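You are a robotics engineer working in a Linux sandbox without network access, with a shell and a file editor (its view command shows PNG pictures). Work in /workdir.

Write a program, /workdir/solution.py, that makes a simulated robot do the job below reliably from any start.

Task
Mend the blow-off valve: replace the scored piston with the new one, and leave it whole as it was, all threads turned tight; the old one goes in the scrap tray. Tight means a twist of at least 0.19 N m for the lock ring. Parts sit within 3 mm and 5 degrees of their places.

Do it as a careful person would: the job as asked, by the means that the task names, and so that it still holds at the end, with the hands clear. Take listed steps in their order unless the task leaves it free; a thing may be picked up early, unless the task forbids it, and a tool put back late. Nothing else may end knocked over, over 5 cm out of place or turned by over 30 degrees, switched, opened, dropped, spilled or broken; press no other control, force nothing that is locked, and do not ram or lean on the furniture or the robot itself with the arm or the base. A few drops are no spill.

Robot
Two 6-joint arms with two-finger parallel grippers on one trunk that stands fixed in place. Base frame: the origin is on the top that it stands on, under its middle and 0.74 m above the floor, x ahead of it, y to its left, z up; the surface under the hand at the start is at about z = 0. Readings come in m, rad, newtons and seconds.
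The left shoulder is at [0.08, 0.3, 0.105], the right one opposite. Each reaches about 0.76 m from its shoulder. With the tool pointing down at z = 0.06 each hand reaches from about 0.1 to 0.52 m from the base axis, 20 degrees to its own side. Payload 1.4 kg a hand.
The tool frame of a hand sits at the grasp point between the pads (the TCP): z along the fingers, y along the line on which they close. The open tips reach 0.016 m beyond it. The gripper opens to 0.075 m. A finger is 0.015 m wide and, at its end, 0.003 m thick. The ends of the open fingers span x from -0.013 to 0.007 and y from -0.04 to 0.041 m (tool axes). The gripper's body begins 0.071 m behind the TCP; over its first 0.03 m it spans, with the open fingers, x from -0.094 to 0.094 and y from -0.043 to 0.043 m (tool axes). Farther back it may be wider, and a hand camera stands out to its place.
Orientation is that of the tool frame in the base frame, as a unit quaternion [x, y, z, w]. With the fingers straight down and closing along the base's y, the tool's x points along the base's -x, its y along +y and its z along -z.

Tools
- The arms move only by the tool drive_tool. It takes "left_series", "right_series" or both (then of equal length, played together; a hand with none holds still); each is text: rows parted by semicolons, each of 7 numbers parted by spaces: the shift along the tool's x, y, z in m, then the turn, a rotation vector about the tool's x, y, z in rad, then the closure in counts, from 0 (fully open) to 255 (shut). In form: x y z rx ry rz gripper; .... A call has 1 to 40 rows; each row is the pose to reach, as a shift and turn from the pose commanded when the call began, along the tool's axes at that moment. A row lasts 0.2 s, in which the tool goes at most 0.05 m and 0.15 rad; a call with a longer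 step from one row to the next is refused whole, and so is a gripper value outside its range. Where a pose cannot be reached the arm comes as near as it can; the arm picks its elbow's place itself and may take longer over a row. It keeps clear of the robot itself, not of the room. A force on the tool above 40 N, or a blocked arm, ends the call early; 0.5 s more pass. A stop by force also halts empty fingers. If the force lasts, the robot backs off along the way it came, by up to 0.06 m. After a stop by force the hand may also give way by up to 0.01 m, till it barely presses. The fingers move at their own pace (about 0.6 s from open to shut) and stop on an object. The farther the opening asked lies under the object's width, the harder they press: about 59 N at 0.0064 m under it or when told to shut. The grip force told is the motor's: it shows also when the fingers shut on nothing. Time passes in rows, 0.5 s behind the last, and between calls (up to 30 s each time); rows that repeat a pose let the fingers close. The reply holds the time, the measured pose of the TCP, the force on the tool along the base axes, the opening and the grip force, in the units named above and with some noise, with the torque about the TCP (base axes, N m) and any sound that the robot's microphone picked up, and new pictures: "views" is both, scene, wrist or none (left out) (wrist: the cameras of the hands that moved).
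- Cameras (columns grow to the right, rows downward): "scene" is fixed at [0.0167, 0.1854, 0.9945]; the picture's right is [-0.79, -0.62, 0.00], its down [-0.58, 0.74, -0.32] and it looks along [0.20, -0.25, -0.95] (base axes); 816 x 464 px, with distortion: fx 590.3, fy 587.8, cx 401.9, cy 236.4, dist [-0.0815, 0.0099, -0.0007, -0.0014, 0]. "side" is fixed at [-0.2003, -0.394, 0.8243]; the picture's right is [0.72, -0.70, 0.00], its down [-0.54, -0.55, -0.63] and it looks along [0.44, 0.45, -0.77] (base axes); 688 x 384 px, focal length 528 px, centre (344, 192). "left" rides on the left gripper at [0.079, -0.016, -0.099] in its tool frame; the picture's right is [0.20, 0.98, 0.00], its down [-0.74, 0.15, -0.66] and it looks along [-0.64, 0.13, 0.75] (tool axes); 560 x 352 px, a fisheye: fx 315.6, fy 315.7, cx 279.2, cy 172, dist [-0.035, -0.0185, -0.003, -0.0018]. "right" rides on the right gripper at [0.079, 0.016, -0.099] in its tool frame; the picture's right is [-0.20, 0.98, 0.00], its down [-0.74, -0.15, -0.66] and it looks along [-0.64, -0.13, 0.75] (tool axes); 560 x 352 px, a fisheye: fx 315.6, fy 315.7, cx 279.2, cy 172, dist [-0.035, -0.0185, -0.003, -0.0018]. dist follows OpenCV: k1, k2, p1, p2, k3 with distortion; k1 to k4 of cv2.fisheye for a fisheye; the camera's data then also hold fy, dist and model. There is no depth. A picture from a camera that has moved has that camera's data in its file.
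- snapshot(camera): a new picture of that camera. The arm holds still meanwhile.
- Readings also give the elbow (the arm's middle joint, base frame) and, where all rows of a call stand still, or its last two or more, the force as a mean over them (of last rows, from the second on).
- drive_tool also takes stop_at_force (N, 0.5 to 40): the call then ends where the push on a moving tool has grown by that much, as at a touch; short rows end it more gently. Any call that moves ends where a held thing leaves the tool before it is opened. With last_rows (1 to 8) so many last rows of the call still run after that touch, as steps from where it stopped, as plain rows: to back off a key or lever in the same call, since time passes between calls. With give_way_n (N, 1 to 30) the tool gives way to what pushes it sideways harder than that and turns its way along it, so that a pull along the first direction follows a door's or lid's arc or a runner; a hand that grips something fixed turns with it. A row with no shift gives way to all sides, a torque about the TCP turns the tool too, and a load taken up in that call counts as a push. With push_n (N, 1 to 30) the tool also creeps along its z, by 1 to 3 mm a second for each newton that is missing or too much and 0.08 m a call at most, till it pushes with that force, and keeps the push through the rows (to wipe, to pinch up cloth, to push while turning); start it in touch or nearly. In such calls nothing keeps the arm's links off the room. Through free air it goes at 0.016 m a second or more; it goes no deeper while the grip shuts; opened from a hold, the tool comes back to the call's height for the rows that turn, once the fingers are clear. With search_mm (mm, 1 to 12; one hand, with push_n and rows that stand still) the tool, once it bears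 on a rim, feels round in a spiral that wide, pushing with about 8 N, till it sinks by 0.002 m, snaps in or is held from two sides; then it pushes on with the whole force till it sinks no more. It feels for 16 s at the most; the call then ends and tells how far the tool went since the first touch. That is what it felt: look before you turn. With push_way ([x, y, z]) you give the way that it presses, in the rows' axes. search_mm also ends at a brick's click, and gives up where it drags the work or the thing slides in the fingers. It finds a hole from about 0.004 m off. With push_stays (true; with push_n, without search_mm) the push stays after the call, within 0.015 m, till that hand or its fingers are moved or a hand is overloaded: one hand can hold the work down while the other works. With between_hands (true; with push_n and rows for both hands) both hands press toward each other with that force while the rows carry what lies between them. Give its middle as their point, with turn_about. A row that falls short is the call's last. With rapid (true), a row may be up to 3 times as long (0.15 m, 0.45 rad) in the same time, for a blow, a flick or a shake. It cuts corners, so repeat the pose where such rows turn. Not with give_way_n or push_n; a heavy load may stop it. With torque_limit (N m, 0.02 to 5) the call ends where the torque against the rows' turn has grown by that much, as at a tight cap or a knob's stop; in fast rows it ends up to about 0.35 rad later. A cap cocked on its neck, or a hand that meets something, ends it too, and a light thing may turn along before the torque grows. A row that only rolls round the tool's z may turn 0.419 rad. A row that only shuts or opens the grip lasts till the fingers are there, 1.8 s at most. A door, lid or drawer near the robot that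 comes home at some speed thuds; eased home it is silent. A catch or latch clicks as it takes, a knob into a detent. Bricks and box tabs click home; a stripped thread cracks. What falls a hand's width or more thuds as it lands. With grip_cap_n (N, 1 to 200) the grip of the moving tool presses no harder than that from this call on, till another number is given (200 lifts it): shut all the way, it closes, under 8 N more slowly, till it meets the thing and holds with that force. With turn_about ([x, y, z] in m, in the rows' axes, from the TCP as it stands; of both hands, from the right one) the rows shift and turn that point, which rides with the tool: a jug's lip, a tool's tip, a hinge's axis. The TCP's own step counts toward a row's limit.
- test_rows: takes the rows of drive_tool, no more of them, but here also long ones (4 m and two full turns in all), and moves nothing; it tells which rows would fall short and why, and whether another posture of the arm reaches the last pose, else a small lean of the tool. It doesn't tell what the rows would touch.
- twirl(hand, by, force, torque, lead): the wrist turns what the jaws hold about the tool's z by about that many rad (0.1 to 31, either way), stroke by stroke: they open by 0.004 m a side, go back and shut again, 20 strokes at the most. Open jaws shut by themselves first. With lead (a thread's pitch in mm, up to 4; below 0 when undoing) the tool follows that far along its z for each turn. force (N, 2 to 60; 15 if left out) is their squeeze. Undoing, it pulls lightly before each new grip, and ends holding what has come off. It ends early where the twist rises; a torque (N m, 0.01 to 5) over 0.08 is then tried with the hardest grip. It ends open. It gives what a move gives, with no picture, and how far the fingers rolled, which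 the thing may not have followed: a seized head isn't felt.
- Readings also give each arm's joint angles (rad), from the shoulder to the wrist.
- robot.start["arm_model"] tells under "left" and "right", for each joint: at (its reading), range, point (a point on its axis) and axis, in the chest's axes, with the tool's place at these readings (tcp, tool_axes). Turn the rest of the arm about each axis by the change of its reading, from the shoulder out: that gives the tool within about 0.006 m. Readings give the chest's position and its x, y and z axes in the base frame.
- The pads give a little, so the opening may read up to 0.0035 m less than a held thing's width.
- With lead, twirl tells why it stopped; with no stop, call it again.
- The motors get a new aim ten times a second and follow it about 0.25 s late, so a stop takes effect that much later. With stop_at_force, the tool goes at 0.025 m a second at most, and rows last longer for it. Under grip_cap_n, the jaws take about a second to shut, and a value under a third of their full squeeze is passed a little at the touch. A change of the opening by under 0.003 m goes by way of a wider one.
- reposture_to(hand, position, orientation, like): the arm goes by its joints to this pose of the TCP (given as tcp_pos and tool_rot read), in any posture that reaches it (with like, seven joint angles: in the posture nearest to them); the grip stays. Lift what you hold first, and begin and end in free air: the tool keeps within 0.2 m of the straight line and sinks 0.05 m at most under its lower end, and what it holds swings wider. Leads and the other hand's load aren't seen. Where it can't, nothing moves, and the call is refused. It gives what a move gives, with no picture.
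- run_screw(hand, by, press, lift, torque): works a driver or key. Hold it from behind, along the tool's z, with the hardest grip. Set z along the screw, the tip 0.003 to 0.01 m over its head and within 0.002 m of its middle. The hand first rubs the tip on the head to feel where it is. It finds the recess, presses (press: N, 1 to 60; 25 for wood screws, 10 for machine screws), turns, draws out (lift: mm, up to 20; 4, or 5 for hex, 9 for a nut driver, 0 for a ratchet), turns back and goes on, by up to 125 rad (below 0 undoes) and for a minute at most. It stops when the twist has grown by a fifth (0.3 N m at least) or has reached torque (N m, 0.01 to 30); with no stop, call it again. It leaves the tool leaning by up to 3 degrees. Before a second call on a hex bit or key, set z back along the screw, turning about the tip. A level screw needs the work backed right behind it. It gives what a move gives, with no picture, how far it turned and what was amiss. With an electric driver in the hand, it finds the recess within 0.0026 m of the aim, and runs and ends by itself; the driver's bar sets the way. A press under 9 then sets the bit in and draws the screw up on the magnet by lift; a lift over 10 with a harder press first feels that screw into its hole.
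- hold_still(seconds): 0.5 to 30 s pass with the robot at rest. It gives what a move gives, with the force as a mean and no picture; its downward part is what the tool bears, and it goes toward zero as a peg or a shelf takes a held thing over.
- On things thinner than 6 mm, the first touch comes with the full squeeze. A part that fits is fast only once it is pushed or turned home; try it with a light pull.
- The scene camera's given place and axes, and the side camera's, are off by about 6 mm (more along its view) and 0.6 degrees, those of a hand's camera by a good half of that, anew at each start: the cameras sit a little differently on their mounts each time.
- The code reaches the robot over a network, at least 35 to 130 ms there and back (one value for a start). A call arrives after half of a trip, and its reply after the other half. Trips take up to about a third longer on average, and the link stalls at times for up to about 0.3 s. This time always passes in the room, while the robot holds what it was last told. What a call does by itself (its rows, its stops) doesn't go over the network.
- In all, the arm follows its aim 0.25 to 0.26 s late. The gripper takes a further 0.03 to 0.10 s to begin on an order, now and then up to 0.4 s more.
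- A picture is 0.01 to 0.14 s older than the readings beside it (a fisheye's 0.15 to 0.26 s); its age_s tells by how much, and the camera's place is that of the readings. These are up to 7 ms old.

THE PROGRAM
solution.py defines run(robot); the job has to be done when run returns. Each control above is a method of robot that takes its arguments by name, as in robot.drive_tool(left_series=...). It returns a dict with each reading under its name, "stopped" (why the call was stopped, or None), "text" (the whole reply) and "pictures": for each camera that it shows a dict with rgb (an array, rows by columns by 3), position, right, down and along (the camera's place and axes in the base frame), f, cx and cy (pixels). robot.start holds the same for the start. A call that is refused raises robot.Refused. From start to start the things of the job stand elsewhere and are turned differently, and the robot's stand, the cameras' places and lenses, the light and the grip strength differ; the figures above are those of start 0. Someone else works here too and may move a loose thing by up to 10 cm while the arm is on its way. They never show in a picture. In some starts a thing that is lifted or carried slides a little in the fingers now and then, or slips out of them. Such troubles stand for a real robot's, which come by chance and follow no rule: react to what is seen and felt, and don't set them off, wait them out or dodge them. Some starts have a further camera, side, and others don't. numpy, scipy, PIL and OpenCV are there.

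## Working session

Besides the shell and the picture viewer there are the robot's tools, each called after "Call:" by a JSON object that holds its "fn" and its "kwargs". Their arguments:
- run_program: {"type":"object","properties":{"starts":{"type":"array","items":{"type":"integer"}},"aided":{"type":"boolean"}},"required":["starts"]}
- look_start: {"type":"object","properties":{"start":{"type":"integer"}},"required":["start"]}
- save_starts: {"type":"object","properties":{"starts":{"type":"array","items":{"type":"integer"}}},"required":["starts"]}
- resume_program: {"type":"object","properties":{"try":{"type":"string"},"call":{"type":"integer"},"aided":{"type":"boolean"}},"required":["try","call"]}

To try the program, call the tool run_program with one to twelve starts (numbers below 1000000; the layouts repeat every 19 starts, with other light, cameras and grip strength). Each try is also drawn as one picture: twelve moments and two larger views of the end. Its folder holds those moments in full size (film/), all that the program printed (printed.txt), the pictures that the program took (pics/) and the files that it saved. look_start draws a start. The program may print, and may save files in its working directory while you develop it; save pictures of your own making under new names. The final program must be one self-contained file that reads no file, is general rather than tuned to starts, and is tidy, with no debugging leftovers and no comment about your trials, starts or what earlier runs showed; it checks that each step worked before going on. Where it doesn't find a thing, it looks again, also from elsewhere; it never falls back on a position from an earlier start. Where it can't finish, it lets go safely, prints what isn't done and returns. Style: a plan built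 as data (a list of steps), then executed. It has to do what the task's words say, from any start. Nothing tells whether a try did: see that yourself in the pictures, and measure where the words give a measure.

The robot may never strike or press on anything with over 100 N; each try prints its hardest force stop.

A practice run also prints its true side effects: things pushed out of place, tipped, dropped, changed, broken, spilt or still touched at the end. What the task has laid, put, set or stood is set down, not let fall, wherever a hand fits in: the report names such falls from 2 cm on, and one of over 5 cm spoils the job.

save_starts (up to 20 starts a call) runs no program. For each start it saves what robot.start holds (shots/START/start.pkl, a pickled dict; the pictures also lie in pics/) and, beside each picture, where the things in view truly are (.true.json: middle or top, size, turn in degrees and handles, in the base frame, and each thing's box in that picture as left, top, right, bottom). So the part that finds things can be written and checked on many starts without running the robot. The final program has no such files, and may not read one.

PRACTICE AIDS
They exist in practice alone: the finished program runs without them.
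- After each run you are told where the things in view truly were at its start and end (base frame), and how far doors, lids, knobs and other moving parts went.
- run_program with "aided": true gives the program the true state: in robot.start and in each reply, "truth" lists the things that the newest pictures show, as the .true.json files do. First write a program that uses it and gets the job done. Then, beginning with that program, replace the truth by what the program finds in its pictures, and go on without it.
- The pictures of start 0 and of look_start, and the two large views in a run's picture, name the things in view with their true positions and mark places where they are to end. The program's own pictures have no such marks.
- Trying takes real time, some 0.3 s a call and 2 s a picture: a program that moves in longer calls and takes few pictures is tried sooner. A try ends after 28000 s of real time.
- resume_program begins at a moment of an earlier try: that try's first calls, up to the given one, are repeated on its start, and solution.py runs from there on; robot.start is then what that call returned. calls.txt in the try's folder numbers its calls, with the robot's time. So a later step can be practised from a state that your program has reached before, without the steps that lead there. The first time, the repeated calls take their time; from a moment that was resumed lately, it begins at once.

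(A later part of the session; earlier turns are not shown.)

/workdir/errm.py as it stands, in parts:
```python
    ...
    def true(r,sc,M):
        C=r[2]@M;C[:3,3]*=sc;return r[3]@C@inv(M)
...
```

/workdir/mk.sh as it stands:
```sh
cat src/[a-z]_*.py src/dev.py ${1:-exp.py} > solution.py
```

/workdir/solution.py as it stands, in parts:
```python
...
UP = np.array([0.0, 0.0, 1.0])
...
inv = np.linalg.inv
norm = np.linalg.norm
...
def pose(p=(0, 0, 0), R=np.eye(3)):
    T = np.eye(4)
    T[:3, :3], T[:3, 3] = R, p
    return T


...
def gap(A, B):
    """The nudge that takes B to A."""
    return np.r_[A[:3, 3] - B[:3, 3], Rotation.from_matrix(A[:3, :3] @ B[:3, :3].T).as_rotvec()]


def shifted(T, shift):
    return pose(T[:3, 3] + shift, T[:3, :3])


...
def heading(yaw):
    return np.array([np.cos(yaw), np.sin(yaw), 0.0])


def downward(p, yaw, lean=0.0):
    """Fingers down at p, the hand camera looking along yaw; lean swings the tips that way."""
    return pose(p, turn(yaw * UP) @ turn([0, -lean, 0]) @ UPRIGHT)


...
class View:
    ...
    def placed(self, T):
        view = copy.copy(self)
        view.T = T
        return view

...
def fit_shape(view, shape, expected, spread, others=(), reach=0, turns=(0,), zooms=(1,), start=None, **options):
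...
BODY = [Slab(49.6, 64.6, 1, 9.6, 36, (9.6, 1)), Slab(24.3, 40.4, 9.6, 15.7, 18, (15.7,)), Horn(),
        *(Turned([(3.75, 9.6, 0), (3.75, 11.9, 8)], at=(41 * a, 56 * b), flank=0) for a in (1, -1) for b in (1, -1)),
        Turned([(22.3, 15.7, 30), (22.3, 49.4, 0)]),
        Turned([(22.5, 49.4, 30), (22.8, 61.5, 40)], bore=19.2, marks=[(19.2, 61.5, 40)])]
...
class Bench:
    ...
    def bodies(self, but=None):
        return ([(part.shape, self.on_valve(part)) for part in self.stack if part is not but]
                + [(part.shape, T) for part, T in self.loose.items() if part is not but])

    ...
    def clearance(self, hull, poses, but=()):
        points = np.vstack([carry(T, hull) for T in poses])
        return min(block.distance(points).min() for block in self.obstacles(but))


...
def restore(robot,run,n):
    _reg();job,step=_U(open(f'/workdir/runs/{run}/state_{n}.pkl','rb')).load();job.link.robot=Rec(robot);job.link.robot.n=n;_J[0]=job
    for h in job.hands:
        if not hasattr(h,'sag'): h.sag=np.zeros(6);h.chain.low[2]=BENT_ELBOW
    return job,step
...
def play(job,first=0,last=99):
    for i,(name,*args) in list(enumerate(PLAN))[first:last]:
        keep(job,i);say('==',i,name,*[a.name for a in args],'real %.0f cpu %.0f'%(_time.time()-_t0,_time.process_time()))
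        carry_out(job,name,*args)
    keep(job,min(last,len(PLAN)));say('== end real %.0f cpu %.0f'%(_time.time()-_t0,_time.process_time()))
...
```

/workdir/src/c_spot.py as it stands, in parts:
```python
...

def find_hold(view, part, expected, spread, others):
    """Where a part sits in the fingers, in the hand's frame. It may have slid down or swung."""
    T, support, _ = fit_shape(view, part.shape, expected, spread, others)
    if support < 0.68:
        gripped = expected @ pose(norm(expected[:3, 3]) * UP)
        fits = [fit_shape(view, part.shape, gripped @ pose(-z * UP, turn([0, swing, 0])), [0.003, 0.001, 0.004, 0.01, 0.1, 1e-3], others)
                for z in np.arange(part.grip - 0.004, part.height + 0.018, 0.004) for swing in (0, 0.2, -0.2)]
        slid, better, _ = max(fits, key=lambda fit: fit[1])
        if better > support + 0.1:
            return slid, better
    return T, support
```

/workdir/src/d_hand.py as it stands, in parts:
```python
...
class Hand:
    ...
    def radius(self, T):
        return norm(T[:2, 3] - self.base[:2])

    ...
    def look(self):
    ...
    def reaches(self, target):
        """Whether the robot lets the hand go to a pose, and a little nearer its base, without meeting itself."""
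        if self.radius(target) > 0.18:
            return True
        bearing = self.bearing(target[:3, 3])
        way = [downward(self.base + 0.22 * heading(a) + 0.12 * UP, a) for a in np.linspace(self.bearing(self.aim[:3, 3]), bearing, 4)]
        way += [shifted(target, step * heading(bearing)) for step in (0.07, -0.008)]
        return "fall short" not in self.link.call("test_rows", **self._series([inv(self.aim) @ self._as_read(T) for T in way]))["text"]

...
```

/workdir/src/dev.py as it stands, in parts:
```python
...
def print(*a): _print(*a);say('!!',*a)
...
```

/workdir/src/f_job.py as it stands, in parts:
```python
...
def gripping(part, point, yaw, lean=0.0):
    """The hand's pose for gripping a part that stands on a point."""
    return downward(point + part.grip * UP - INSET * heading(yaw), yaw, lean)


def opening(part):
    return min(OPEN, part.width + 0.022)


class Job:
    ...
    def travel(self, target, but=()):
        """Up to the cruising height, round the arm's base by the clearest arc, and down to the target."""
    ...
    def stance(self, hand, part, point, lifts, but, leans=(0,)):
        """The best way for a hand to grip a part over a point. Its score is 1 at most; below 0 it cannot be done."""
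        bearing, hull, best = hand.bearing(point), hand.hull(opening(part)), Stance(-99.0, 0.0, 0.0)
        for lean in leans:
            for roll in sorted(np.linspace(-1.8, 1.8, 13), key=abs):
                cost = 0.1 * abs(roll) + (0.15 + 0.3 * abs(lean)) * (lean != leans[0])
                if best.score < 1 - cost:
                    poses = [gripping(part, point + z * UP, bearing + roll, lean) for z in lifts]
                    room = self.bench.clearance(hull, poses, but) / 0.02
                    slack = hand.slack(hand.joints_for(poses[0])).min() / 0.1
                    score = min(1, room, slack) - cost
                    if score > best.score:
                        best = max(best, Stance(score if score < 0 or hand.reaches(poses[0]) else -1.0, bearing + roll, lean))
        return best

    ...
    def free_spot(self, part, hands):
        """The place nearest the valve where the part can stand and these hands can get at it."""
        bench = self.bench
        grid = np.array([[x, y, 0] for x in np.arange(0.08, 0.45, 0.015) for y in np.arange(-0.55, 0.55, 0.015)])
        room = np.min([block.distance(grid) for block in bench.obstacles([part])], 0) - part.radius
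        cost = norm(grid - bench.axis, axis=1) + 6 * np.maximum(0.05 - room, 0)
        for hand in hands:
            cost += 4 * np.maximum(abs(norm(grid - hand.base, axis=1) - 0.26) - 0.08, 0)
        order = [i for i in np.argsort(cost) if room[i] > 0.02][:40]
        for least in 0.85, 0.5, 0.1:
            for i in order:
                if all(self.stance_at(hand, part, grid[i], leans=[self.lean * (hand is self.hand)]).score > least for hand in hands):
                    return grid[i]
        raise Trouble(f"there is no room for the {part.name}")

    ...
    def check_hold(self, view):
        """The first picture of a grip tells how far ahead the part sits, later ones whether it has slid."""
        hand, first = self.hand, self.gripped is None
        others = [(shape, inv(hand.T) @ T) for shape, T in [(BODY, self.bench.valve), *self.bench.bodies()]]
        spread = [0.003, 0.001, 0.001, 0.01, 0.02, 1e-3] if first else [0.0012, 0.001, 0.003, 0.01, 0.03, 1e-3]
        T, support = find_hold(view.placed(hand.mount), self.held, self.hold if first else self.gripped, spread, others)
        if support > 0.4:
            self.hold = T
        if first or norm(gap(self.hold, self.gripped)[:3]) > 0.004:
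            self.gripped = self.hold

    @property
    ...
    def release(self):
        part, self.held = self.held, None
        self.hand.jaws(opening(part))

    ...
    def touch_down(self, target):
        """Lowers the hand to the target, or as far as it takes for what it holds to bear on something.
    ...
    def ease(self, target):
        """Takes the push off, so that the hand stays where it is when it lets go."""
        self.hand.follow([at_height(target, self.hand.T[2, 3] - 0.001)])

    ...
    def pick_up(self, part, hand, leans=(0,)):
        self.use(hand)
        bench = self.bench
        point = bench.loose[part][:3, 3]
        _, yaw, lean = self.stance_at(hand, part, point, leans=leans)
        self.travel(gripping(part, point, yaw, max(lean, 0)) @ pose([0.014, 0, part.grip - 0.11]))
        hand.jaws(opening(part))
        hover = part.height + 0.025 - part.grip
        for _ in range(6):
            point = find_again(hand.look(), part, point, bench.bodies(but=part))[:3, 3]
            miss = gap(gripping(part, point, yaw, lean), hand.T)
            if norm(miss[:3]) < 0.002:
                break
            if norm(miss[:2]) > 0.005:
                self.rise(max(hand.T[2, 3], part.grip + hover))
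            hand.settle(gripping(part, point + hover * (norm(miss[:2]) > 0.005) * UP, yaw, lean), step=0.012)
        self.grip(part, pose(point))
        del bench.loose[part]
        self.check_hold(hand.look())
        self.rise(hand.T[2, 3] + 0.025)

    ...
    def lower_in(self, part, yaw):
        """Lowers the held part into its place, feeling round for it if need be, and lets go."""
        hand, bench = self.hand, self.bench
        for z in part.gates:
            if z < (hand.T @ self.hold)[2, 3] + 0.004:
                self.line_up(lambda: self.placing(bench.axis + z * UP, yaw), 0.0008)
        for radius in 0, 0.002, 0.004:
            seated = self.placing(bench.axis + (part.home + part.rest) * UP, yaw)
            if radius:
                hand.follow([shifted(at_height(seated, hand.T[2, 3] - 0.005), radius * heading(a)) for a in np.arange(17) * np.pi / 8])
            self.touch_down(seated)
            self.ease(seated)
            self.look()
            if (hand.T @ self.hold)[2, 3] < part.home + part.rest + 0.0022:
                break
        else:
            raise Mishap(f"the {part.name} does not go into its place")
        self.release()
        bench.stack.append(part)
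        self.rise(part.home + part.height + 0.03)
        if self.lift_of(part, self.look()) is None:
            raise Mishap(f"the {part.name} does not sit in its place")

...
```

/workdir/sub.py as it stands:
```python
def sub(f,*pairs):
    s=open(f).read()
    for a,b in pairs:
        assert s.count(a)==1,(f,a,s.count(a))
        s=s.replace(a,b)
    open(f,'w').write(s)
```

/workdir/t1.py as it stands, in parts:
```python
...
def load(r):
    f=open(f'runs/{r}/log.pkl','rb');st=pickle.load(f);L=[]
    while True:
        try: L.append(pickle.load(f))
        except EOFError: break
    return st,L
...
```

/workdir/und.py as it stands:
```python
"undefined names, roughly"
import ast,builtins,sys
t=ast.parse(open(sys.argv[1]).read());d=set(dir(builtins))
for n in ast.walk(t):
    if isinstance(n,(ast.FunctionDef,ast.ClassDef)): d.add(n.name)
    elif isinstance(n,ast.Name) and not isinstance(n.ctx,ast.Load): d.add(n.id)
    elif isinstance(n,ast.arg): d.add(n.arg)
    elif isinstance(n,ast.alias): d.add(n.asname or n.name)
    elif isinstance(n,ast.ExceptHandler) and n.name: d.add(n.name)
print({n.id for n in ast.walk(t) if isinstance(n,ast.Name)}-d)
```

```bash
cd /workdir && python3 - <<'E'
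import pickle,numpy as np
R=pickle.load(open('v/mc.pkl','rb'))
for n,s,res in R:
    for r in res:
        if r[2]<0.05:
            q=np.array(r[4:]);print(n,r[0],np.round(r[1:4],2),q.round(3),'r %.3f'%min(np.hypot(q[0]-.06,abs(q[1])-.3),9),'pole %.3f'%np.hypot(*q), 'from',s[r[0]])
E
```

```text
0 dome [-0.11 -0.11 -0.11] [ 0.032 -0.078] r 0.224 pole 0.084 from [ 0.08 -0.1 ]
1 new piston [-0.52 -0.35 -0.35] [0.125 0.28 ] r 0.068 pole 0.307 from [0.155 0.207]
1 new piston [-0.24 -0.02 -0.02] [0.13  0.272] r 0.076 pole 0.302 from [0.155 0.207]
1 spring seat [-0.13 -0.06 -0.06] [0.4  0.36] r 0.346 pole 0.538 from [0.365 0.41 ]
1 spring seat [-0.96 -0.96 -0.96] [0.399 0.333] r 0.340 pole 0.520 from [0.365 0.41 ]
1 spring seat [-0.23 -0.22 -0.22] [0.41  0.357] r 0.355 pole 0.544 from [0.365 0.41 ]
2 spring [-0.21 -0.21  0.04] [ 0.075 -0.047] r 0.254 pole 0.088 from [0.11  0.035]
2 spring [-0.11 -0.11 -0.11] [0.044 0.066] r 0.234 pole 0.080 from [0.11  0.035]
2 spring [-0.22 -0.22 -0.2 ] [ 0.069 -0.044] r 0.256 pole 0.082 from [0.11  0.035]
2 lock ring [-0.28 -0.02 -0.02] [ 0.422 -0.243] r 0.367 pole 0.487 from [ 0.365 -0.295]
4 spring seat [-0.42 -0.42 -0.42] [ 0.069 -0.037] r 0.263 pole 0.078 from [ 0.125 -0.025]
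5 spring [0.   0.03 0.03] [ 0.078 -0.037] r 0.264 pole 0.086 from [0.125 0.005]
5 spring [-0.39 -0.39 -0.39] [0.081 0.014] r 0.287 pole 0.082 from [0.125 0.005]
5 spring [-0.05 -0.05 -0.05] [ 0.081 -0.022] r 0.279 pole 0.084 from [0.125 0.005]
6 spring [-0.18 -0.   -0.  ] [0.383 0.02 ] r 0.428 pole 0.383 from [0.32  0.065]
8 spring seat [-0.27 -0.27 -0.27] [0.072 0.035] r 0.265 pole 0.080 from [ 0.14 -0.01]
8 spring seat [-0.03 -0.03 -0.03] [0.076 0.027] r 0.273 pole 0.081 from [ 0.14 -0.01]
8 spring seat [-0.09 -0.09 -0.09] [ 0.067 -0.047] r 0.253 pole 0.082 from [ 0.14 -0.01]
8 spring seat [-0.46 -0.17  0.85] [0.091 0.066] r 0.237 pole 0.112 from [ 0.14 -0.01]
8 spring seat [-0.24 -0.22 -0.22] [ 0.088 -0.004] r 0.297 pole 0.088 from [ 0.14 -0.01]
8 spring seat [-0.03 -0.02 -0.02] [ 0.078 -0.037] r 0.263 pole 0.086 from [ 0.14 -0.01]
10 new piston [-0.54 -0.4  -0.4 ] [0.126 0.29 ] r 0.067 pole 0.316 from [0.135 0.239]
10 new piston [-0.53 -0.38 -0.38] [0.126 0.289] r 0.067 pole 0.316 from [0.135 0.239]
10 spring seat [-0.27 -0.27 -0.27] [0.081 0.017] r 0.284 pole 0.083 from [ 0.155 -0.025]
12 spring [0.01 0.01 0.01] [ 0.068 -0.049] r 0.251 pole 0.083 from [ 0.14  -0.055]
13 new piston [-0.16 -0.16 -0.16] [ 0.068 -0.039] r 0.261 pole 0.079 from [ 0.105 -0.003]
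13 spring [-0.04  0.01  0.01] [0.077 0.038] r 0.262 pole 0.086 from [0.095 0.095]
13 spring seat [-0.86 -0.82 -0.82] [0.439 0.393] r 0.390 pole 0.589 from [0.365 0.44 ]
13 spring seat [-0.7 -0.7 -0.7] [0.399 0.372] r 0.346 pole 0.546 from [0.365 0.44 ]
13 spring seat [-0.66 -0.64 -0.64] [0.433 0.395] r 0.385 pole 0.586 from [0.365 0.44 ]
13 spring seat [-0.24 -0.24 -0.24] [0.424 0.4  ] r 0.377 pole 0.583 from [0.365 0.44 ]
13 spring seat [-0.23 -0.14 -0.14] [0.393 0.388] r 0.344 pole 0.552 from [0.365 0.44 ]
14 dome [-0.02  0.05  0.05] [ 0.097 -0.003] r 0.299 pole 0.097 from [0.14 0.02]
14 dome [-0.41 -0.3  -0.3 ] [ 0.084 -0.007] r 0.294 pole 0.085 from [0.14 0.02]
14 dome [-0.17 -0.17 -0.17] [ 0.091 -0.003] r 0.298 pole 0.091 from [0.14 0.02]
14 dome [-0.23 -0.23 -0.23] [0.083 0.016] r 0.285 pole 0.085 from [0.14 0.02]
15 dome [0. 0. 0.] [0.034 0.079] r 0.223 pole 0.086 from [0.08 0.11]
15 dome [-0.18 -0.17 -0.17] [0.056 0.064] r 0.236 pole 0.085 from [0.08 0.11]
17 spring seat [-0.02  0.01  0.01] [0.092 0.007] r 0.295 pole 0.093 from [ 0.14  -0.025]
17 spring seat [-0.03 -0.03 -0.03] [ 0.077 -0.032] r 0.268 pole 0.084 from [ 0.14  -0.025]
17 spring seat [-0.01 -0.01 -0.01] [ 0.07  -0.048] r 0.253 pole 0.084 from [ 0.14  -0.025]
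17 spring seat [-0.23 -0.23 -0.23] [0.075 0.022] r 0.278 pole 0.078 from [ 0.14  -0.025]
17 spring seat [-0.41 -0.41 -0.41] [0.077 0.017] r 0.283 pole 0.078 from [ 0.14  -0.025]
17 spring seat [-0.33 -0.25 -0.25] [0.089 0.   ] r 0.301 pole 0.089 from [ 0.14  -0.025]
17 dome [0.01 0.05 0.05] [0.08  0.043] r 0.258 pole 0.091 from [0.125 0.095]
18 spring [-0.08 -0.08 -0.08] [0.361 0.169] r 0.328 pole 0.398 from [0.335 0.11 ]
18 dome [-0.08 -0.08 -0.08] [0.077 0.037] r 0.264 pole 0.086 from [0.095 0.095]
```

```bash
cd /workdir && python3 - <<'E'
import json,glob
for n in range(19):
    seen={}
    for f in glob.glob(f'shots/{n}/pics/*.true.json'):
        d=json.load(open(f))
        for t in (d if isinstance(d,list) else d.get('things',d)):
            seen[t['name']]=t
    print(n,[(k,t.get('centre',t.get('top')),t.get('size')) for k,t in seen.items() if not any(x in k for x in('piston','ring','dome','spring','valve','tray'))])
E
```

```text
0 [('scrap', [0.2, -0.21, 0.004], [0.124, 0.094]), ('leaflet', [0.487, -0.004, 0.133], [0.42, 0.193, 0.265]), ('sealed tub', [0.63, 0.53, 0.025], [0.074, 0.074, 0.05]), ('aerosol can', [0.63, -0.58, 0.098], [0.064, 0.064, 0.195])]
1 [('scrap', [0.15, -0.11, 0.004], [0.124, 0.094]), ('leaflet', [0.405, 0.095, 0.133], [0.42, 0.193, 0.265]), ('aerosol can', [0.58, -0.48, 0.098], [0.064, 0.064, 0.195]), ('sealed tub', [0.58, 0.63, 0.025], [0.074, 0.074, 0.05])]
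2 [('scrap', [0.2, -0.21, 0.004], [0.124, 0.094]), ('leaflet', [0.412, 0.019, 0.133], [0.42, 0.193, 0.265]), ('sealed tub', [0.63, 0.53, 0.025], [0.074, 0.074, 0.05]), ('aerosol can', [0.63, -0.58, 0.098], [0.064, 0.064, 0.195])]
3 [('scrap', [0.3, -0.16, 0.004], [0.124, 0.094]), ('leaflet', [0.529, 0.032, 0.133], [0.42, 0.193, 0.265]), ('aerosol can', [0.73, -0.53, 0.098], [0.064, 0.064, 0.195]), ('sealed tub', [0.73, 0.58, 0.025], [0.074, 0.074, 0.05])]
4 [('scrap', [0.25, -0.16, 0.004], [0.124, 0.094]), ('leaflet', [0.492, 0.149, 0.133], [0.42, 0.193, 0.265]), ('aerosol can', [0.68, -0.53, 0.098], [0.064, 0.064, 0.195])]
5 [('scrap', [0.25, -0.06, 0.004], [0.124, 0.094]), ('leaflet', [0.531, 0.139, 0.133], [0.42, 0.193, 0.265]), ('aerosol can', [0.68, -0.43, 0.098], [0.064, 0.064, 0.195])]
6 [('scrap', [0.2, -0.16, 0.004], [0.124, 0.094]), ('leaflet', [0.494, 0.047, 0.133], [0.42, 0.193, 0.265]), ('aerosol can', [0.63, -0.53, 0.098], [0.064, 0.064, 0.195]), ('sealed tub', [0.63, 0.58, 0.025], [0.074, 0.074, 0.05])]
7 [('scrap', [0.3, -0.06, 0.004], [0.124, 0.094]), ('leaflet', [0.585, 0.181, 0.133], [0.42, 0.193, 0.265]), ('aerosol can', [0.73, -0.43, 0.098], [0.064, 0.064, 0.195])]
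8 [('scrap', [0.25, -0.11, 0.004], [0.124, 0.094]), ('leaflet', [0.532, 0.154, 0.133], [0.42, 0.193, 0.265]), ('aerosol can', [0.68, -0.48, 0.098], [0.064, 0.064, 0.195]), ('sealed tub', [0.68, 0.63, 0.025], [0.074, 0.074, 0.05])]
9 [('scrap', [0.3, -0.26, 0.004], [0.124, 0.094]), ('leaflet', [0.541, -0.071, 0.133], [0.42, 0.193, 0.265]), ('sealed tub', [0.73, 0.48, 0.025], [0.074, 0.074, 0.05])]
10 [('scrap', [0.3, -0.11, 0.004], [0.124, 0.094]), ('leaflet', [0.544, 0.092, 0.133], [0.42, 0.193, 0.265]), ('aerosol can', [0.73, -0.48, 0.098], [0.064, 0.064, 0.195])]
11 [('scrap', [0.3, -0.11, 0.004], [0.124, 0.094]), ('leaflet', [0.556, 0.156, 0.133], [0.42, 0.193, 0.265]), ('aerosol can', [0.73, -0.48, 0.098], [0.064, 0.064, 0.195])]
12 [('scrap', [0.3, -0.16, 0.004], [0.124, 0.094]), ('leaflet', [0.573, 0.096, 0.133], [0.42, 0.193, 0.265]), ('aerosol can', [0.73, -0.53, 0.098], [0.064, 0.064, 0.195]), ('sealed tub', [0.73, 0.58, 0.025], [0.074, 0.074, 0.05])]
13 [('scrap', [0.2, -0.11, 0.004], [0.124, 0.094]), ('leaflet', [0.469, 0.131, 0.133], [0.42, 0.193, 0.265]), ('aerosol can', [0.63, -0.48, 0.098], [0.064, 0.064, 0.195])]
14 [('scrap', [0.25, -0.21, 0.004], [0.124, 0.094]), ('leaflet', [0.498, -0.154, 0.133], [0.42, 0.193, 0.265]), ('sealed tub', [0.68, 0.53, 0.025], [0.074, 0.074, 0.05]), ('aerosol can', [0.68, -0.58, 0.098], [0.064, 0.064, 0.195])]
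15 [('scrap', [0.2, -0.11, 0.004], [0.124, 0.094]), ('leaflet', [0.478, 0.054, 0.133], [0.42, 0.193, 0.265]), ('aerosol can', [0.63, -0.48, 0.098], [0.064, 0.064, 0.195]), ('sealed tub', [0.63, 0.63, 0.025], [0.074, 0.074, 0.05])]
16 [('scrap', [0.3, -0.26, 0.004], [0.124, 0.094]), ('leaflet', [0.56, -0.151, 0.133], [0.42, 0.193, 0.265]), ('sealed tub', [0.73, 0.48, 0.025], [0.074, 0.074, 0.05])]
17 [('scrap', [0.3, -0.11, 0.004], [0.124, 0.094]), ('leaflet', [0.58, 0.058, 0.133], [0.42, 0.193, 0.265]), ('aerosol can', [0.73, -0.48, 0.098], [0.064, 0.064, 0.195])]
18 [('scrap', [0.2, -0.06, 0.004], [0.124, 0.094]), ('leaflet', [0.461, 0.195, 0.133], [0.42, 0.193, 0.265]), ('aerosol can', [0.63, -0.43, 0.098], [0.064, 0.064, 0.195])]
```

```bash
cd /workdir && rm -rf src_v3 && cp -r src src_v3 && python3 - <<'E'
from sub import sub
sub('src/f_job.py',
('''def opening(part):''','''def overlooking(point, yaw, lean):
    """The hand's pose for a first look at a part that is to be gripped so."""
    return downward(point - (0.015 + 0.06 * max(lean, 0)) * heading(yaw) + 0.11 * UP, yaw)


def opening(part):'''),
('''room = self.bench.clearance(hull, poses, but) / 0.02''','''room = self.bench.clearance(hull, [*poses, overlooking(point, bearing + roll, lean)], but) / 0.02'''),
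('''self.travel(gripping(part, point, yaw, max(lean, 0)) @ pose([0.014, 0, part.grip - 0.11]))''','''self.travel(overlooking(point, yaw, lean))'''),
('''6 * np.maximum(0.05 - room, 0)''','''6 * np.maximum(0.065 - room, 0)'''),
('''abs(norm(grid - hand.base, axis=1) - 0.26) - 0.08, 0)''','''abs(norm(grid - hand.base, axis=1) - 0.265) - 0.075, 0)'''),
('''        hand, first = self.hand, self.gripped is None
        others = [(shape, inv(hand.T) @ T) for shape, T in [(BODY, self.bench.valve), *self.bench.bodies()]]
        spread = [0.003, 0.001, 0.001, 0.01, 0.02, 1e-3] if first else [0.0012, 0.001, 0.003, 0.01, 0.03, 1e-3]
        T, support = find_hold(view.placed(hand.mount), self.held, self.hold if first else self.gripped, spread, others)
        if support > 0.4:
            self.hold = T
        if first or norm(gap(self.hold, self.gripped)[:3]) > 0.004:
            self.gripped = self.hold
''','''        view = view.placed(self.hand.mount)
        others = [(shape, inv(self.hand.T) @ T) for shape, T in [(BODY, self.bench.valve), *self.bench.bodies()]]
        if self.gripped is None:
            T, support, _ = fit_shape(view, self.held.shape, self.hold, [0.003, 0.001, 0.001, 0.01, 0.02, 1e-3], others)
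            self.gripped = self.hold = T if support > 0.65 else self.hold
            return
        T, support = find_hold(view, self.held, self.gripped, others)
        if support > 0.5 and norm(gap(T, self.gripped)[:3]) > 0.004:
            self.gripped = self.hold = T
        elif support > 0.65:
            self.hold = T
'''),
('''self.hand.T[2, 3] - 0.001)])''','''self.hand.T[2, 3] - 0.002)])'''),
('''            self.touch_down(seated)
            self.ease(seated)
            self.look()
''','''            self.touch_down(seated)
            self.look()
'''),
('''does not go into its place")
        self.release()
''','''does not go into its place")
        self.ease(seated)
        self.release()
'''),
)
sub('src/c_spot.py',
('''def find_hold(view, part, expected, spread, others):''','''def find_hold(view, part, expected, others):'''),
('''fit_shape(view, part.shape, expected, spread, others)
    if support < 0.68''','''fit_shape(view, part.shape, expected, [0.0012, 0.001, 0.003, 0.01, 0.03, 1e-3], others)
    if support < 0.68'''))
sub('src/d_hand.py',
('''        """Whether the robot lets the hand go to a pose, and a little nearer its base, without meeting itself."""
        if self.radius(target) > 0.18:
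''','''        """Whether the robot lets the hand go to a pose, a little nearer its base and up, without meeting itself."""
        if min(self.radius(target), self.radius(target @ pose(-0.2 * UP))) > 0.18:
'''),
('''        way += [shifted(target, step * heading(bearing)) for step in (0.07, -0.008)]
''','''        way += [shifted(target, out * heading(bearing) + z * UP) for out, z in ((0.07, 0), (-0.008, 0), (-0.008, 0.03))]
'''))
E
cat > exp10.py <<'E'
@guarded
def run(robot):
    job,step=restore(robot,'016_start20',226)
    play(job,step,step+1)
E
sh mk.sh exp10.py && python3 und.py solution.py; sed -n 226,229p runs/016_start20/calls.txt | cut -c1-150
```

```text
set()
226 383.5 s snapshot
227 387.9 s drive_tool
228 389.1 s drive_tool
229 389.2 s snapshot
```

Call:
{"fn": "resume_program", "kwargs": {"try": "016_start20", "call": 226, "aided": true}}

```text
start 20: the program ran to its end; ended at 470 s after 58 calls; force stops 0; side effects: none; picture: runs/017_start20/film.png
truly, at the start (base frame, m): new piston middle [0.161, 0.202, 0.027], turned 36.0 degrees; valve dome middle [0.165, 0.08, 0.088], turned -90.0 degrees; lock ring middle [0.165, 0.08, 0.062], turned -90.0 degrees; scrap top [0.15, -0.11, 0.004], turned -90.0 degrees; leaflet middle [0.405, 0.095, 0.133], turned -95.0 degrees; aerosol can middle [0.58, -0.48, 0.098], turned -76.0 degrees; scrap tray middle [0.15, -0.11, 0.015], turned -90.0 degrees; sealed tub middle [0.58, 0.63, 0.025], turned -104.0 degrees
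truly, at the end (base frame, m): new piston middle [0.165, 0.08, 0.057], turned -20.0 degrees; piston spring middle [0.165, 0.08, 0.072], turned -92.0 degrees; spring seat middle [0.165, 0.08, 0.093], turned 100.0 degrees; valve dome middle [0.233, 0.355, 0.031], turned -4.0 degrees; lock ring middle [0.234, 0.253, 0.01], turned -86.0 degrees; scored piston middle [0.155, -0.11, 0.031], turned -69.0 degrees; scrap top [0.15, -0.11, 0.004], turned -90.0 degrees; scrap tray middle [0.15, -0.11, 0.015], turned -90.0 degrees; leaflet middle [0.405, 0.095, 0.133], turned -95.0 degrees; aerosol can middle [0.58, -0.48, 0.098], turned -76.0 degrees
put_on (spring seat): the spring seat does not stand where it should
```

```bash
cd /workdir && cut -c1-190 runs/017_start20/out.txt | grep -v "colour" | head -120
```

```text
kept 226 
== 8 put_on spring seat real 1085 cpu 1
      stance l spring seat [158.9  85.7  -0. ] r 236 score 1.00 roll 0.0 lean 0.00
      stance l spring seat [261.5 186.3  -1.6] r 231 score 0.82 roll -0.9 lean 0.00
      stance r spring seat [158.9  85.7  -0. ] r 398 score 0.85 roll 1.5 lean 0.00
      stance r spring seat [261.5 186.3  -1.6] r 526 score -1.00 roll 0.0 lean 0.00
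      stance l spring seat [261.5 186.3  -1.6] r 231 score 0.82 roll -0.9 lean 0.00
-- pick_up spring seat left
      stance l spring seat [261.5 186.3  -1.6] r 231 score 0.82 roll -0.9 lean 0.00
#227 16 t388 l [100.4 115.7 109. ] tilt [-0.2 -0.1] roll -55 F [-1.0, 0.5, -1.2] Tz 0.0 w 46.5 0.1
#228 1 t389 l [100.7 115.9 108.9] tilt [-0.2 -0.1] roll -55 F [-0.6, 0.3, -0.2] Tz -0.01 w 49.5 0.0
      fit spring seat 0.83 [-0.8  0.3 -1.1 -0.4  0.   0. ] at [260.7 186.6  -2.7]
      found spring seat [260.7 186.6  -2.7]
      truth spring seat [266 179   8] y-106 t0
#230 2 t390 l [100.7 115.8 108.9] tilt [-0.2 -0.1] roll -55 F [-0.7, 0.5, -1.0] Tz 0.02 w 49.5 0.0
#231 12 t393 l [101.  101.3  36.4] tilt [-0.1  0.1] roll -51 F [-0.9, 1.1, -0.1] Tz -0.02 w 49.5 0.1
      fit spring seat 0.04 [-3.9  3.7 -0.2  0.  -0.   0. ] at [256.8 190.3  -2.9]
      found spring seat None
      truth spring seat [280 228   8] y-109 t0
!! put_on (spring seat): the spring seat does not stand where it should
-- recover spring seat
-- free_hand
-- locate spring seat
-- park
#233 40 t402 l [  0.6 434.8 155.6] tilt [0.2 0.2] roll -2 F [-0.2, 0.4, 3.9] Tz -0.07 w 49.5 0.1
#234 7 t404 l [-12.4 438.1 155.2] tilt [0.1 0. ] roll -0 F [-0.8, -3.0, -3.3] Tz 0.05 w 49.5 0.2
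      fit spring seat 0.83 [ 0.  -1.7 -0.3  0.  -0.1  0. ] at [273.9 233.2  -0.3]
      fit spring seat 0.60 [-2.8 -2.5 -0.1  0.1  0.1 -0. ] at [447.7 -23.8  -0.1]
      fit spring seat 0.59 [-1.9 -1.   0.1  0.1  0.  -0. ] at [495.8 -61.    0.1]
      found spring seat [273.9 233.2  -0.3]
      truth spring seat [280 228   8] y-109 t0
      stance l spring seat [158.9  85.7  -0. ] r 236 score 1.00 roll 0.0 lean 0.00
      stance l spring seat [273.9 233.2  -0.3] r 224 score -0.15 roll -0.9 lean 0.00
      stance r spring seat [158.9  85.7  -0. ] r 398 score 0.85 roll 1.5 lean 0.00
      stance r spring seat [273.9 233.2  -0.3] r 575 score -1.00 roll 0.0 lean 0.00
      stance l spring seat [273.9 233.2  -0.3] r 224 score -0.15 roll -0.9 lean 0.00
      stance l spring seat [273.9 233.2  -0.3] r 224 score 0.60 roll -0.3 lean 0.55
      stance r spring seat [273.9 233.2  -0.3] r 575 score -0.51 roll -0.6 lean 0.55
-- pick_up spring seat left
-- park
      stance l spring seat [273.9 233.2  -0.3] r 224 score 0.60 roll -0.3 lean 0.55
#240 24 t412 l [ 75.9 175.9 109.9] tilt [ 0.2 -0.2] roll -22 F [-0.4, -0.9, 0.1] Tz -0.04 w 49.5 0.0
#241 1 t412 l [ 75.9 175.8 109.9] tilt [ 0.2 -0.2] roll -22 F [-0.6, -0.3, -0.5] Tz 0.01 w 49.5 0.0
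      fit spring seat 0.82 [ 0.7  3.7 -2.4 -0.1 -0.3  0. ] at [274.6 236.9  -2.7]
      found spring seat [274.6 236.9  -2.7]
      truth spring seat [280 228   8] y-109 t0
#243 2 t414 l [ 75.9 175.8 109.9] tilt [ 0.2 -0.2] roll -22 F [0.3, 0.2, 0.4] Tz -0.01 w 49.5 0.0
#244 12 t417 l [114.4 151.7  35.6] tilt [ 24.6 -16.8] roll -18 F [-1.4, 0.1, -0.3] Tz -0.01 w 49.5 0.0
      fit spring seat 0.79 [ 0.5 -1.7  1.5 -0.6 -1.1  0. ] at [275.  235.1  -1.2]
      found spring seat [275.  235.1  -1.2]
      truth spring seat [280 228   8] y-109 t0
#246 7 t419 l [114.5 150.7  19.6] tilt [ 24.8 -17. ] roll -18 F [-0.5, -0.7, -0.4] Tz 0.03 w 49.5 0.1
      fit spring seat 0.65 [-1.4  0.6  0.9 -0.5 -0.3  0. ] at [273.6 235.8  -0.3]
      found spring seat [273.6 235.8  -0.3]
      truth spring seat [280 228   8] y-109 t0
-- grip spring seat
#248 1 {'grip_cap_n': 35} t421 l [114.4 150.6  19.5] tilt [ 24.7 -17.1] roll -18 F [1.5, -1.5, -0.1] Tz 0.07 w 26.5 32.2
      truth spring seat [280 228   8] y-109 t0
      fit spring seat 0.68 [ 0.6 -0.6 -0.  -0.1 -0.7  0. ] at [10.5 -0.6 17.1]
      hold [10.5 -0.6 17.1] lean -26.2
#250 4 t422 l [113.5 151.2  41.4] tilt [ 24.5 -16.9] roll -18 F [-1.5, -0.2, -3.0] Tz 0.02 w 26.5 32.6 part [113.  150.7  21.4]
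      stance l spring seat [245. 185.   0.] r 218 score 0.95 roll -0.3 lean 0.46
-- set_down
      stance l spring seat [245. 185.   0.] r 218 score 0.95 roll -0.3 lean 0.46
#255 16 t427 l [88.2 97.6 58.4] tilt [ 16.3 -19. ] roll -17 F [-1.9, 1.0, -2.3] Tz -0.01 w 26.5 32.8 part [86.4 98.6 38.5]
      truth spring seat [252 177  47] y-123 t6
      fit spring seat 0.77 [-2.3  0.7  2.2 -0.   4.3  0. ] at [ 8.2  0.1 19.3]
      hold [ 8.2  0.1 19.3] lean -30.5
#257 5 t428 l [ 83.5 101.2  28.3] tilt [ 19.  -21.8] roll -17 F [0.3, -1.5, 0.0] Tz 0.06 w 26.5 32.6 part [85.4 99.3  7.5]
-- touch_down
#258 8 t431 l [ 85.2 100.5  19.7] tilt [ 19.3 -22.2] roll -17 F [-1.7, -1.5, 1.1] Tz 0.08 w 26.5 32.7 part [87.2 98.5 -1. ]
#259 6 t432 l [87.2 98.8 19.4] tilt [ 19.3 -22.9] roll -17 F [-0.7, 0.0, 3.2] Tz 0.01 w 26.5 31.8 part [89.2 96.5 -1.4]
#260 2 t433 l [85.6 99.3 19.8] tilt [ 19.  -22.8] roll -18 F [5.1, -1.5, 0.8] Tz -0.03 w 26.5 32.7 part [87.5 97.1 -0.9]
-- release
#261 1 t434 l [ 86.  100.1  19.6] tilt [ 19.3 -22.3] roll -17 F [-0.2, -1.3, 2.7] Tz 0.04 w 49.5 0.1
#262 8 t437 l [ 86.3 100.6 102.1] tilt [ 19.3 -22.3] roll -17 F [1.4, -1.6, 1.5] Tz 0.07 w 49.5 0.1
      fit spring seat 0.80 [ 0.1  2.  -0.3 -0.5  0.1 -0. ] at [246.5 184.8  -1.2]
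      found spring seat [246.5 184.8  -1.2]
      truth spring seat [252 179   8] y-123 t0
-- pick_up spring seat left
      stance l spring seat [246.5 184.8  -1.2] r 219 score 0.82 roll 1.8 lean 0.00
#264 27 t443 l [ 82.7  85.4 109.5] tilt [0.2 0. ] roll 107 F [-0.7, -0.2, -0.6] Tz 0.01 w 49.5 0.1
#265 1 t444 l [ 82.6  85.3 109.6] tilt [0.2 0. ] roll 107 F [-0.4, 0.7, -0.8] Tz 0.02 w 49.5 0.0
      fit spring seat 0.83 [ 0.2  1.2 -1.4  0.5  0.2 -0. ] at [246.6 186.   -2.6]
      found spring seat [246.6 186.   -2.6]
      truth spring seat [252 179   8] y-123 t0
#267 2 t445 l [ 82.6  85.3 109.6] tilt [0.2 0. ] roll 107 F [0.3, 0.3, -0.1] Tz 0.0 w 49.5 0.0
#268 12 t448 l [87.5 98.4 37.9] tilt [-0. -0.] roll 103 F [1.0, -0.8, 0.0] Tz -0.03 w 49.5 0.0
      fit spring seat 0.83 [-0.8  0.8 -0.3  0.8  0.6  0. ] at [245.8 186.8  -3. ]
      found spring seat [245.8 186.8  -3. ]
      truth spring seat [252 179   8] y-123 t0
#270 7 t450 l [85.9 99.9 17.3] tilt [-0.  -0.2] roll 103 F [0.1, -0.1, -1.4] Tz -0.01 w 49.5 0.0
      fit spring seat 0.79 [-0.3 -0.6  0.   1.   0.3  0. ] at [245.5 186.2  -2.9]
      found spring seat [245.5 186.2  -2.9]
      truth spring seat [252 179   8] y-123 t0
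-- grip spring seat
#272 1 {'grip_cap_n': 35} t452 l [ 85.4 100.1  17.1] tilt [-0.2 -0.2] roll 103 F [-0.6, 0.5, 0.0] Tz -0.01 w 26.5 32.5
      truth spring seat [251 179   8] y-123 t0
      fit spring seat 0.86 [ 0.1 -0.1  0.  -0.2 -0.8  0. ] at [-0.7 -0.1 20.1]
      hold [-0.7 -0.1 20.1] lean 1.0
#274 4 t454 l [ 84.9 101.4  39.4] tilt [-0.4 -0.1] roll 103 F [0.1, -0.8, -1.9] Tz 0.03 w 26.5 32.4 part [ 85.1 102.   19.4]
      stance l spring seat [158.9  85.7  -0. ] r 236 score 1.00 roll 0.0 lean 0.00
#275 38 t462 l [  1.2   0.  123.6] tilt [-0.7  0.8] roll -0 F [-0.2, 0.1, -0.4] Tz -0.02 w 26.5 32.7 part [  1.1  -0.4 103.5]
      truth spring seat [167  80 113] y100 t1
      fit spring seat 0.86 [-0.3  0.2  0.4 -0.1 -0.5  0. ] at [-1.   0.1 20.4]
      hold [-1.   0.1 20.4] lean 1.5
      fit valve 0.78 [-0.7  0.  -1.  -0.   0.  -0.2] at 
-- lower_in spring seat
#277 7 t464 l [ -0.6   0.5 111.2] tilt [-0.7  1.6] roll -0 F [-1.3, 5.6, -4.2] Tz 0.07 w 26.5 32.3 part [-0.4  0.2 90.7]
      truth spring seat [165  80 100] y100 t2
      fit spring seat 0.83 [-0.1  0.1  0.1 -0.1 -0.3 -0. ] at [-0.8  0.  20.2]
      hold [-0.8  0.  20.2] lean 1.3
      fit valve 0.75 [-0.5  0.2 -0.5 -0.  -0.2 -0.4] at 
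-- touch_down
#279 8 t467 l [  0.2   0.  103.9] tilt [-0.6  0.5] roll -0 F [-1.4, 3.1, 1.1] Tz -0.06 w 26.5 32.3 part [ 0.4 -0.5 83.7]
      truth spring seat [165  80  93] y99 t1
      fit spring seat 0.85 [-0.4  0.3  0.5 -0.1 -0.5  0. ] at [-1.1  0.1 20.6]
      hold [-1.1  0.1 20.6] lean 1.5
      fit valve 0.74 [-0.  -0.5 -0.6 -0.1  0.1  0.2] at 
#281 2 t468 l [  0.4   0.2 104.7] tilt [-0.6  0.6] roll -0 F [-0.9, 2.1, 0.4] Tz -0.05 w 26.5 32.3 part [ 0.7 -0.5 84.1]
```

```bash
cd /workdir && sh mk.sh && python3 und.py solution.py
```

```text
set()
```

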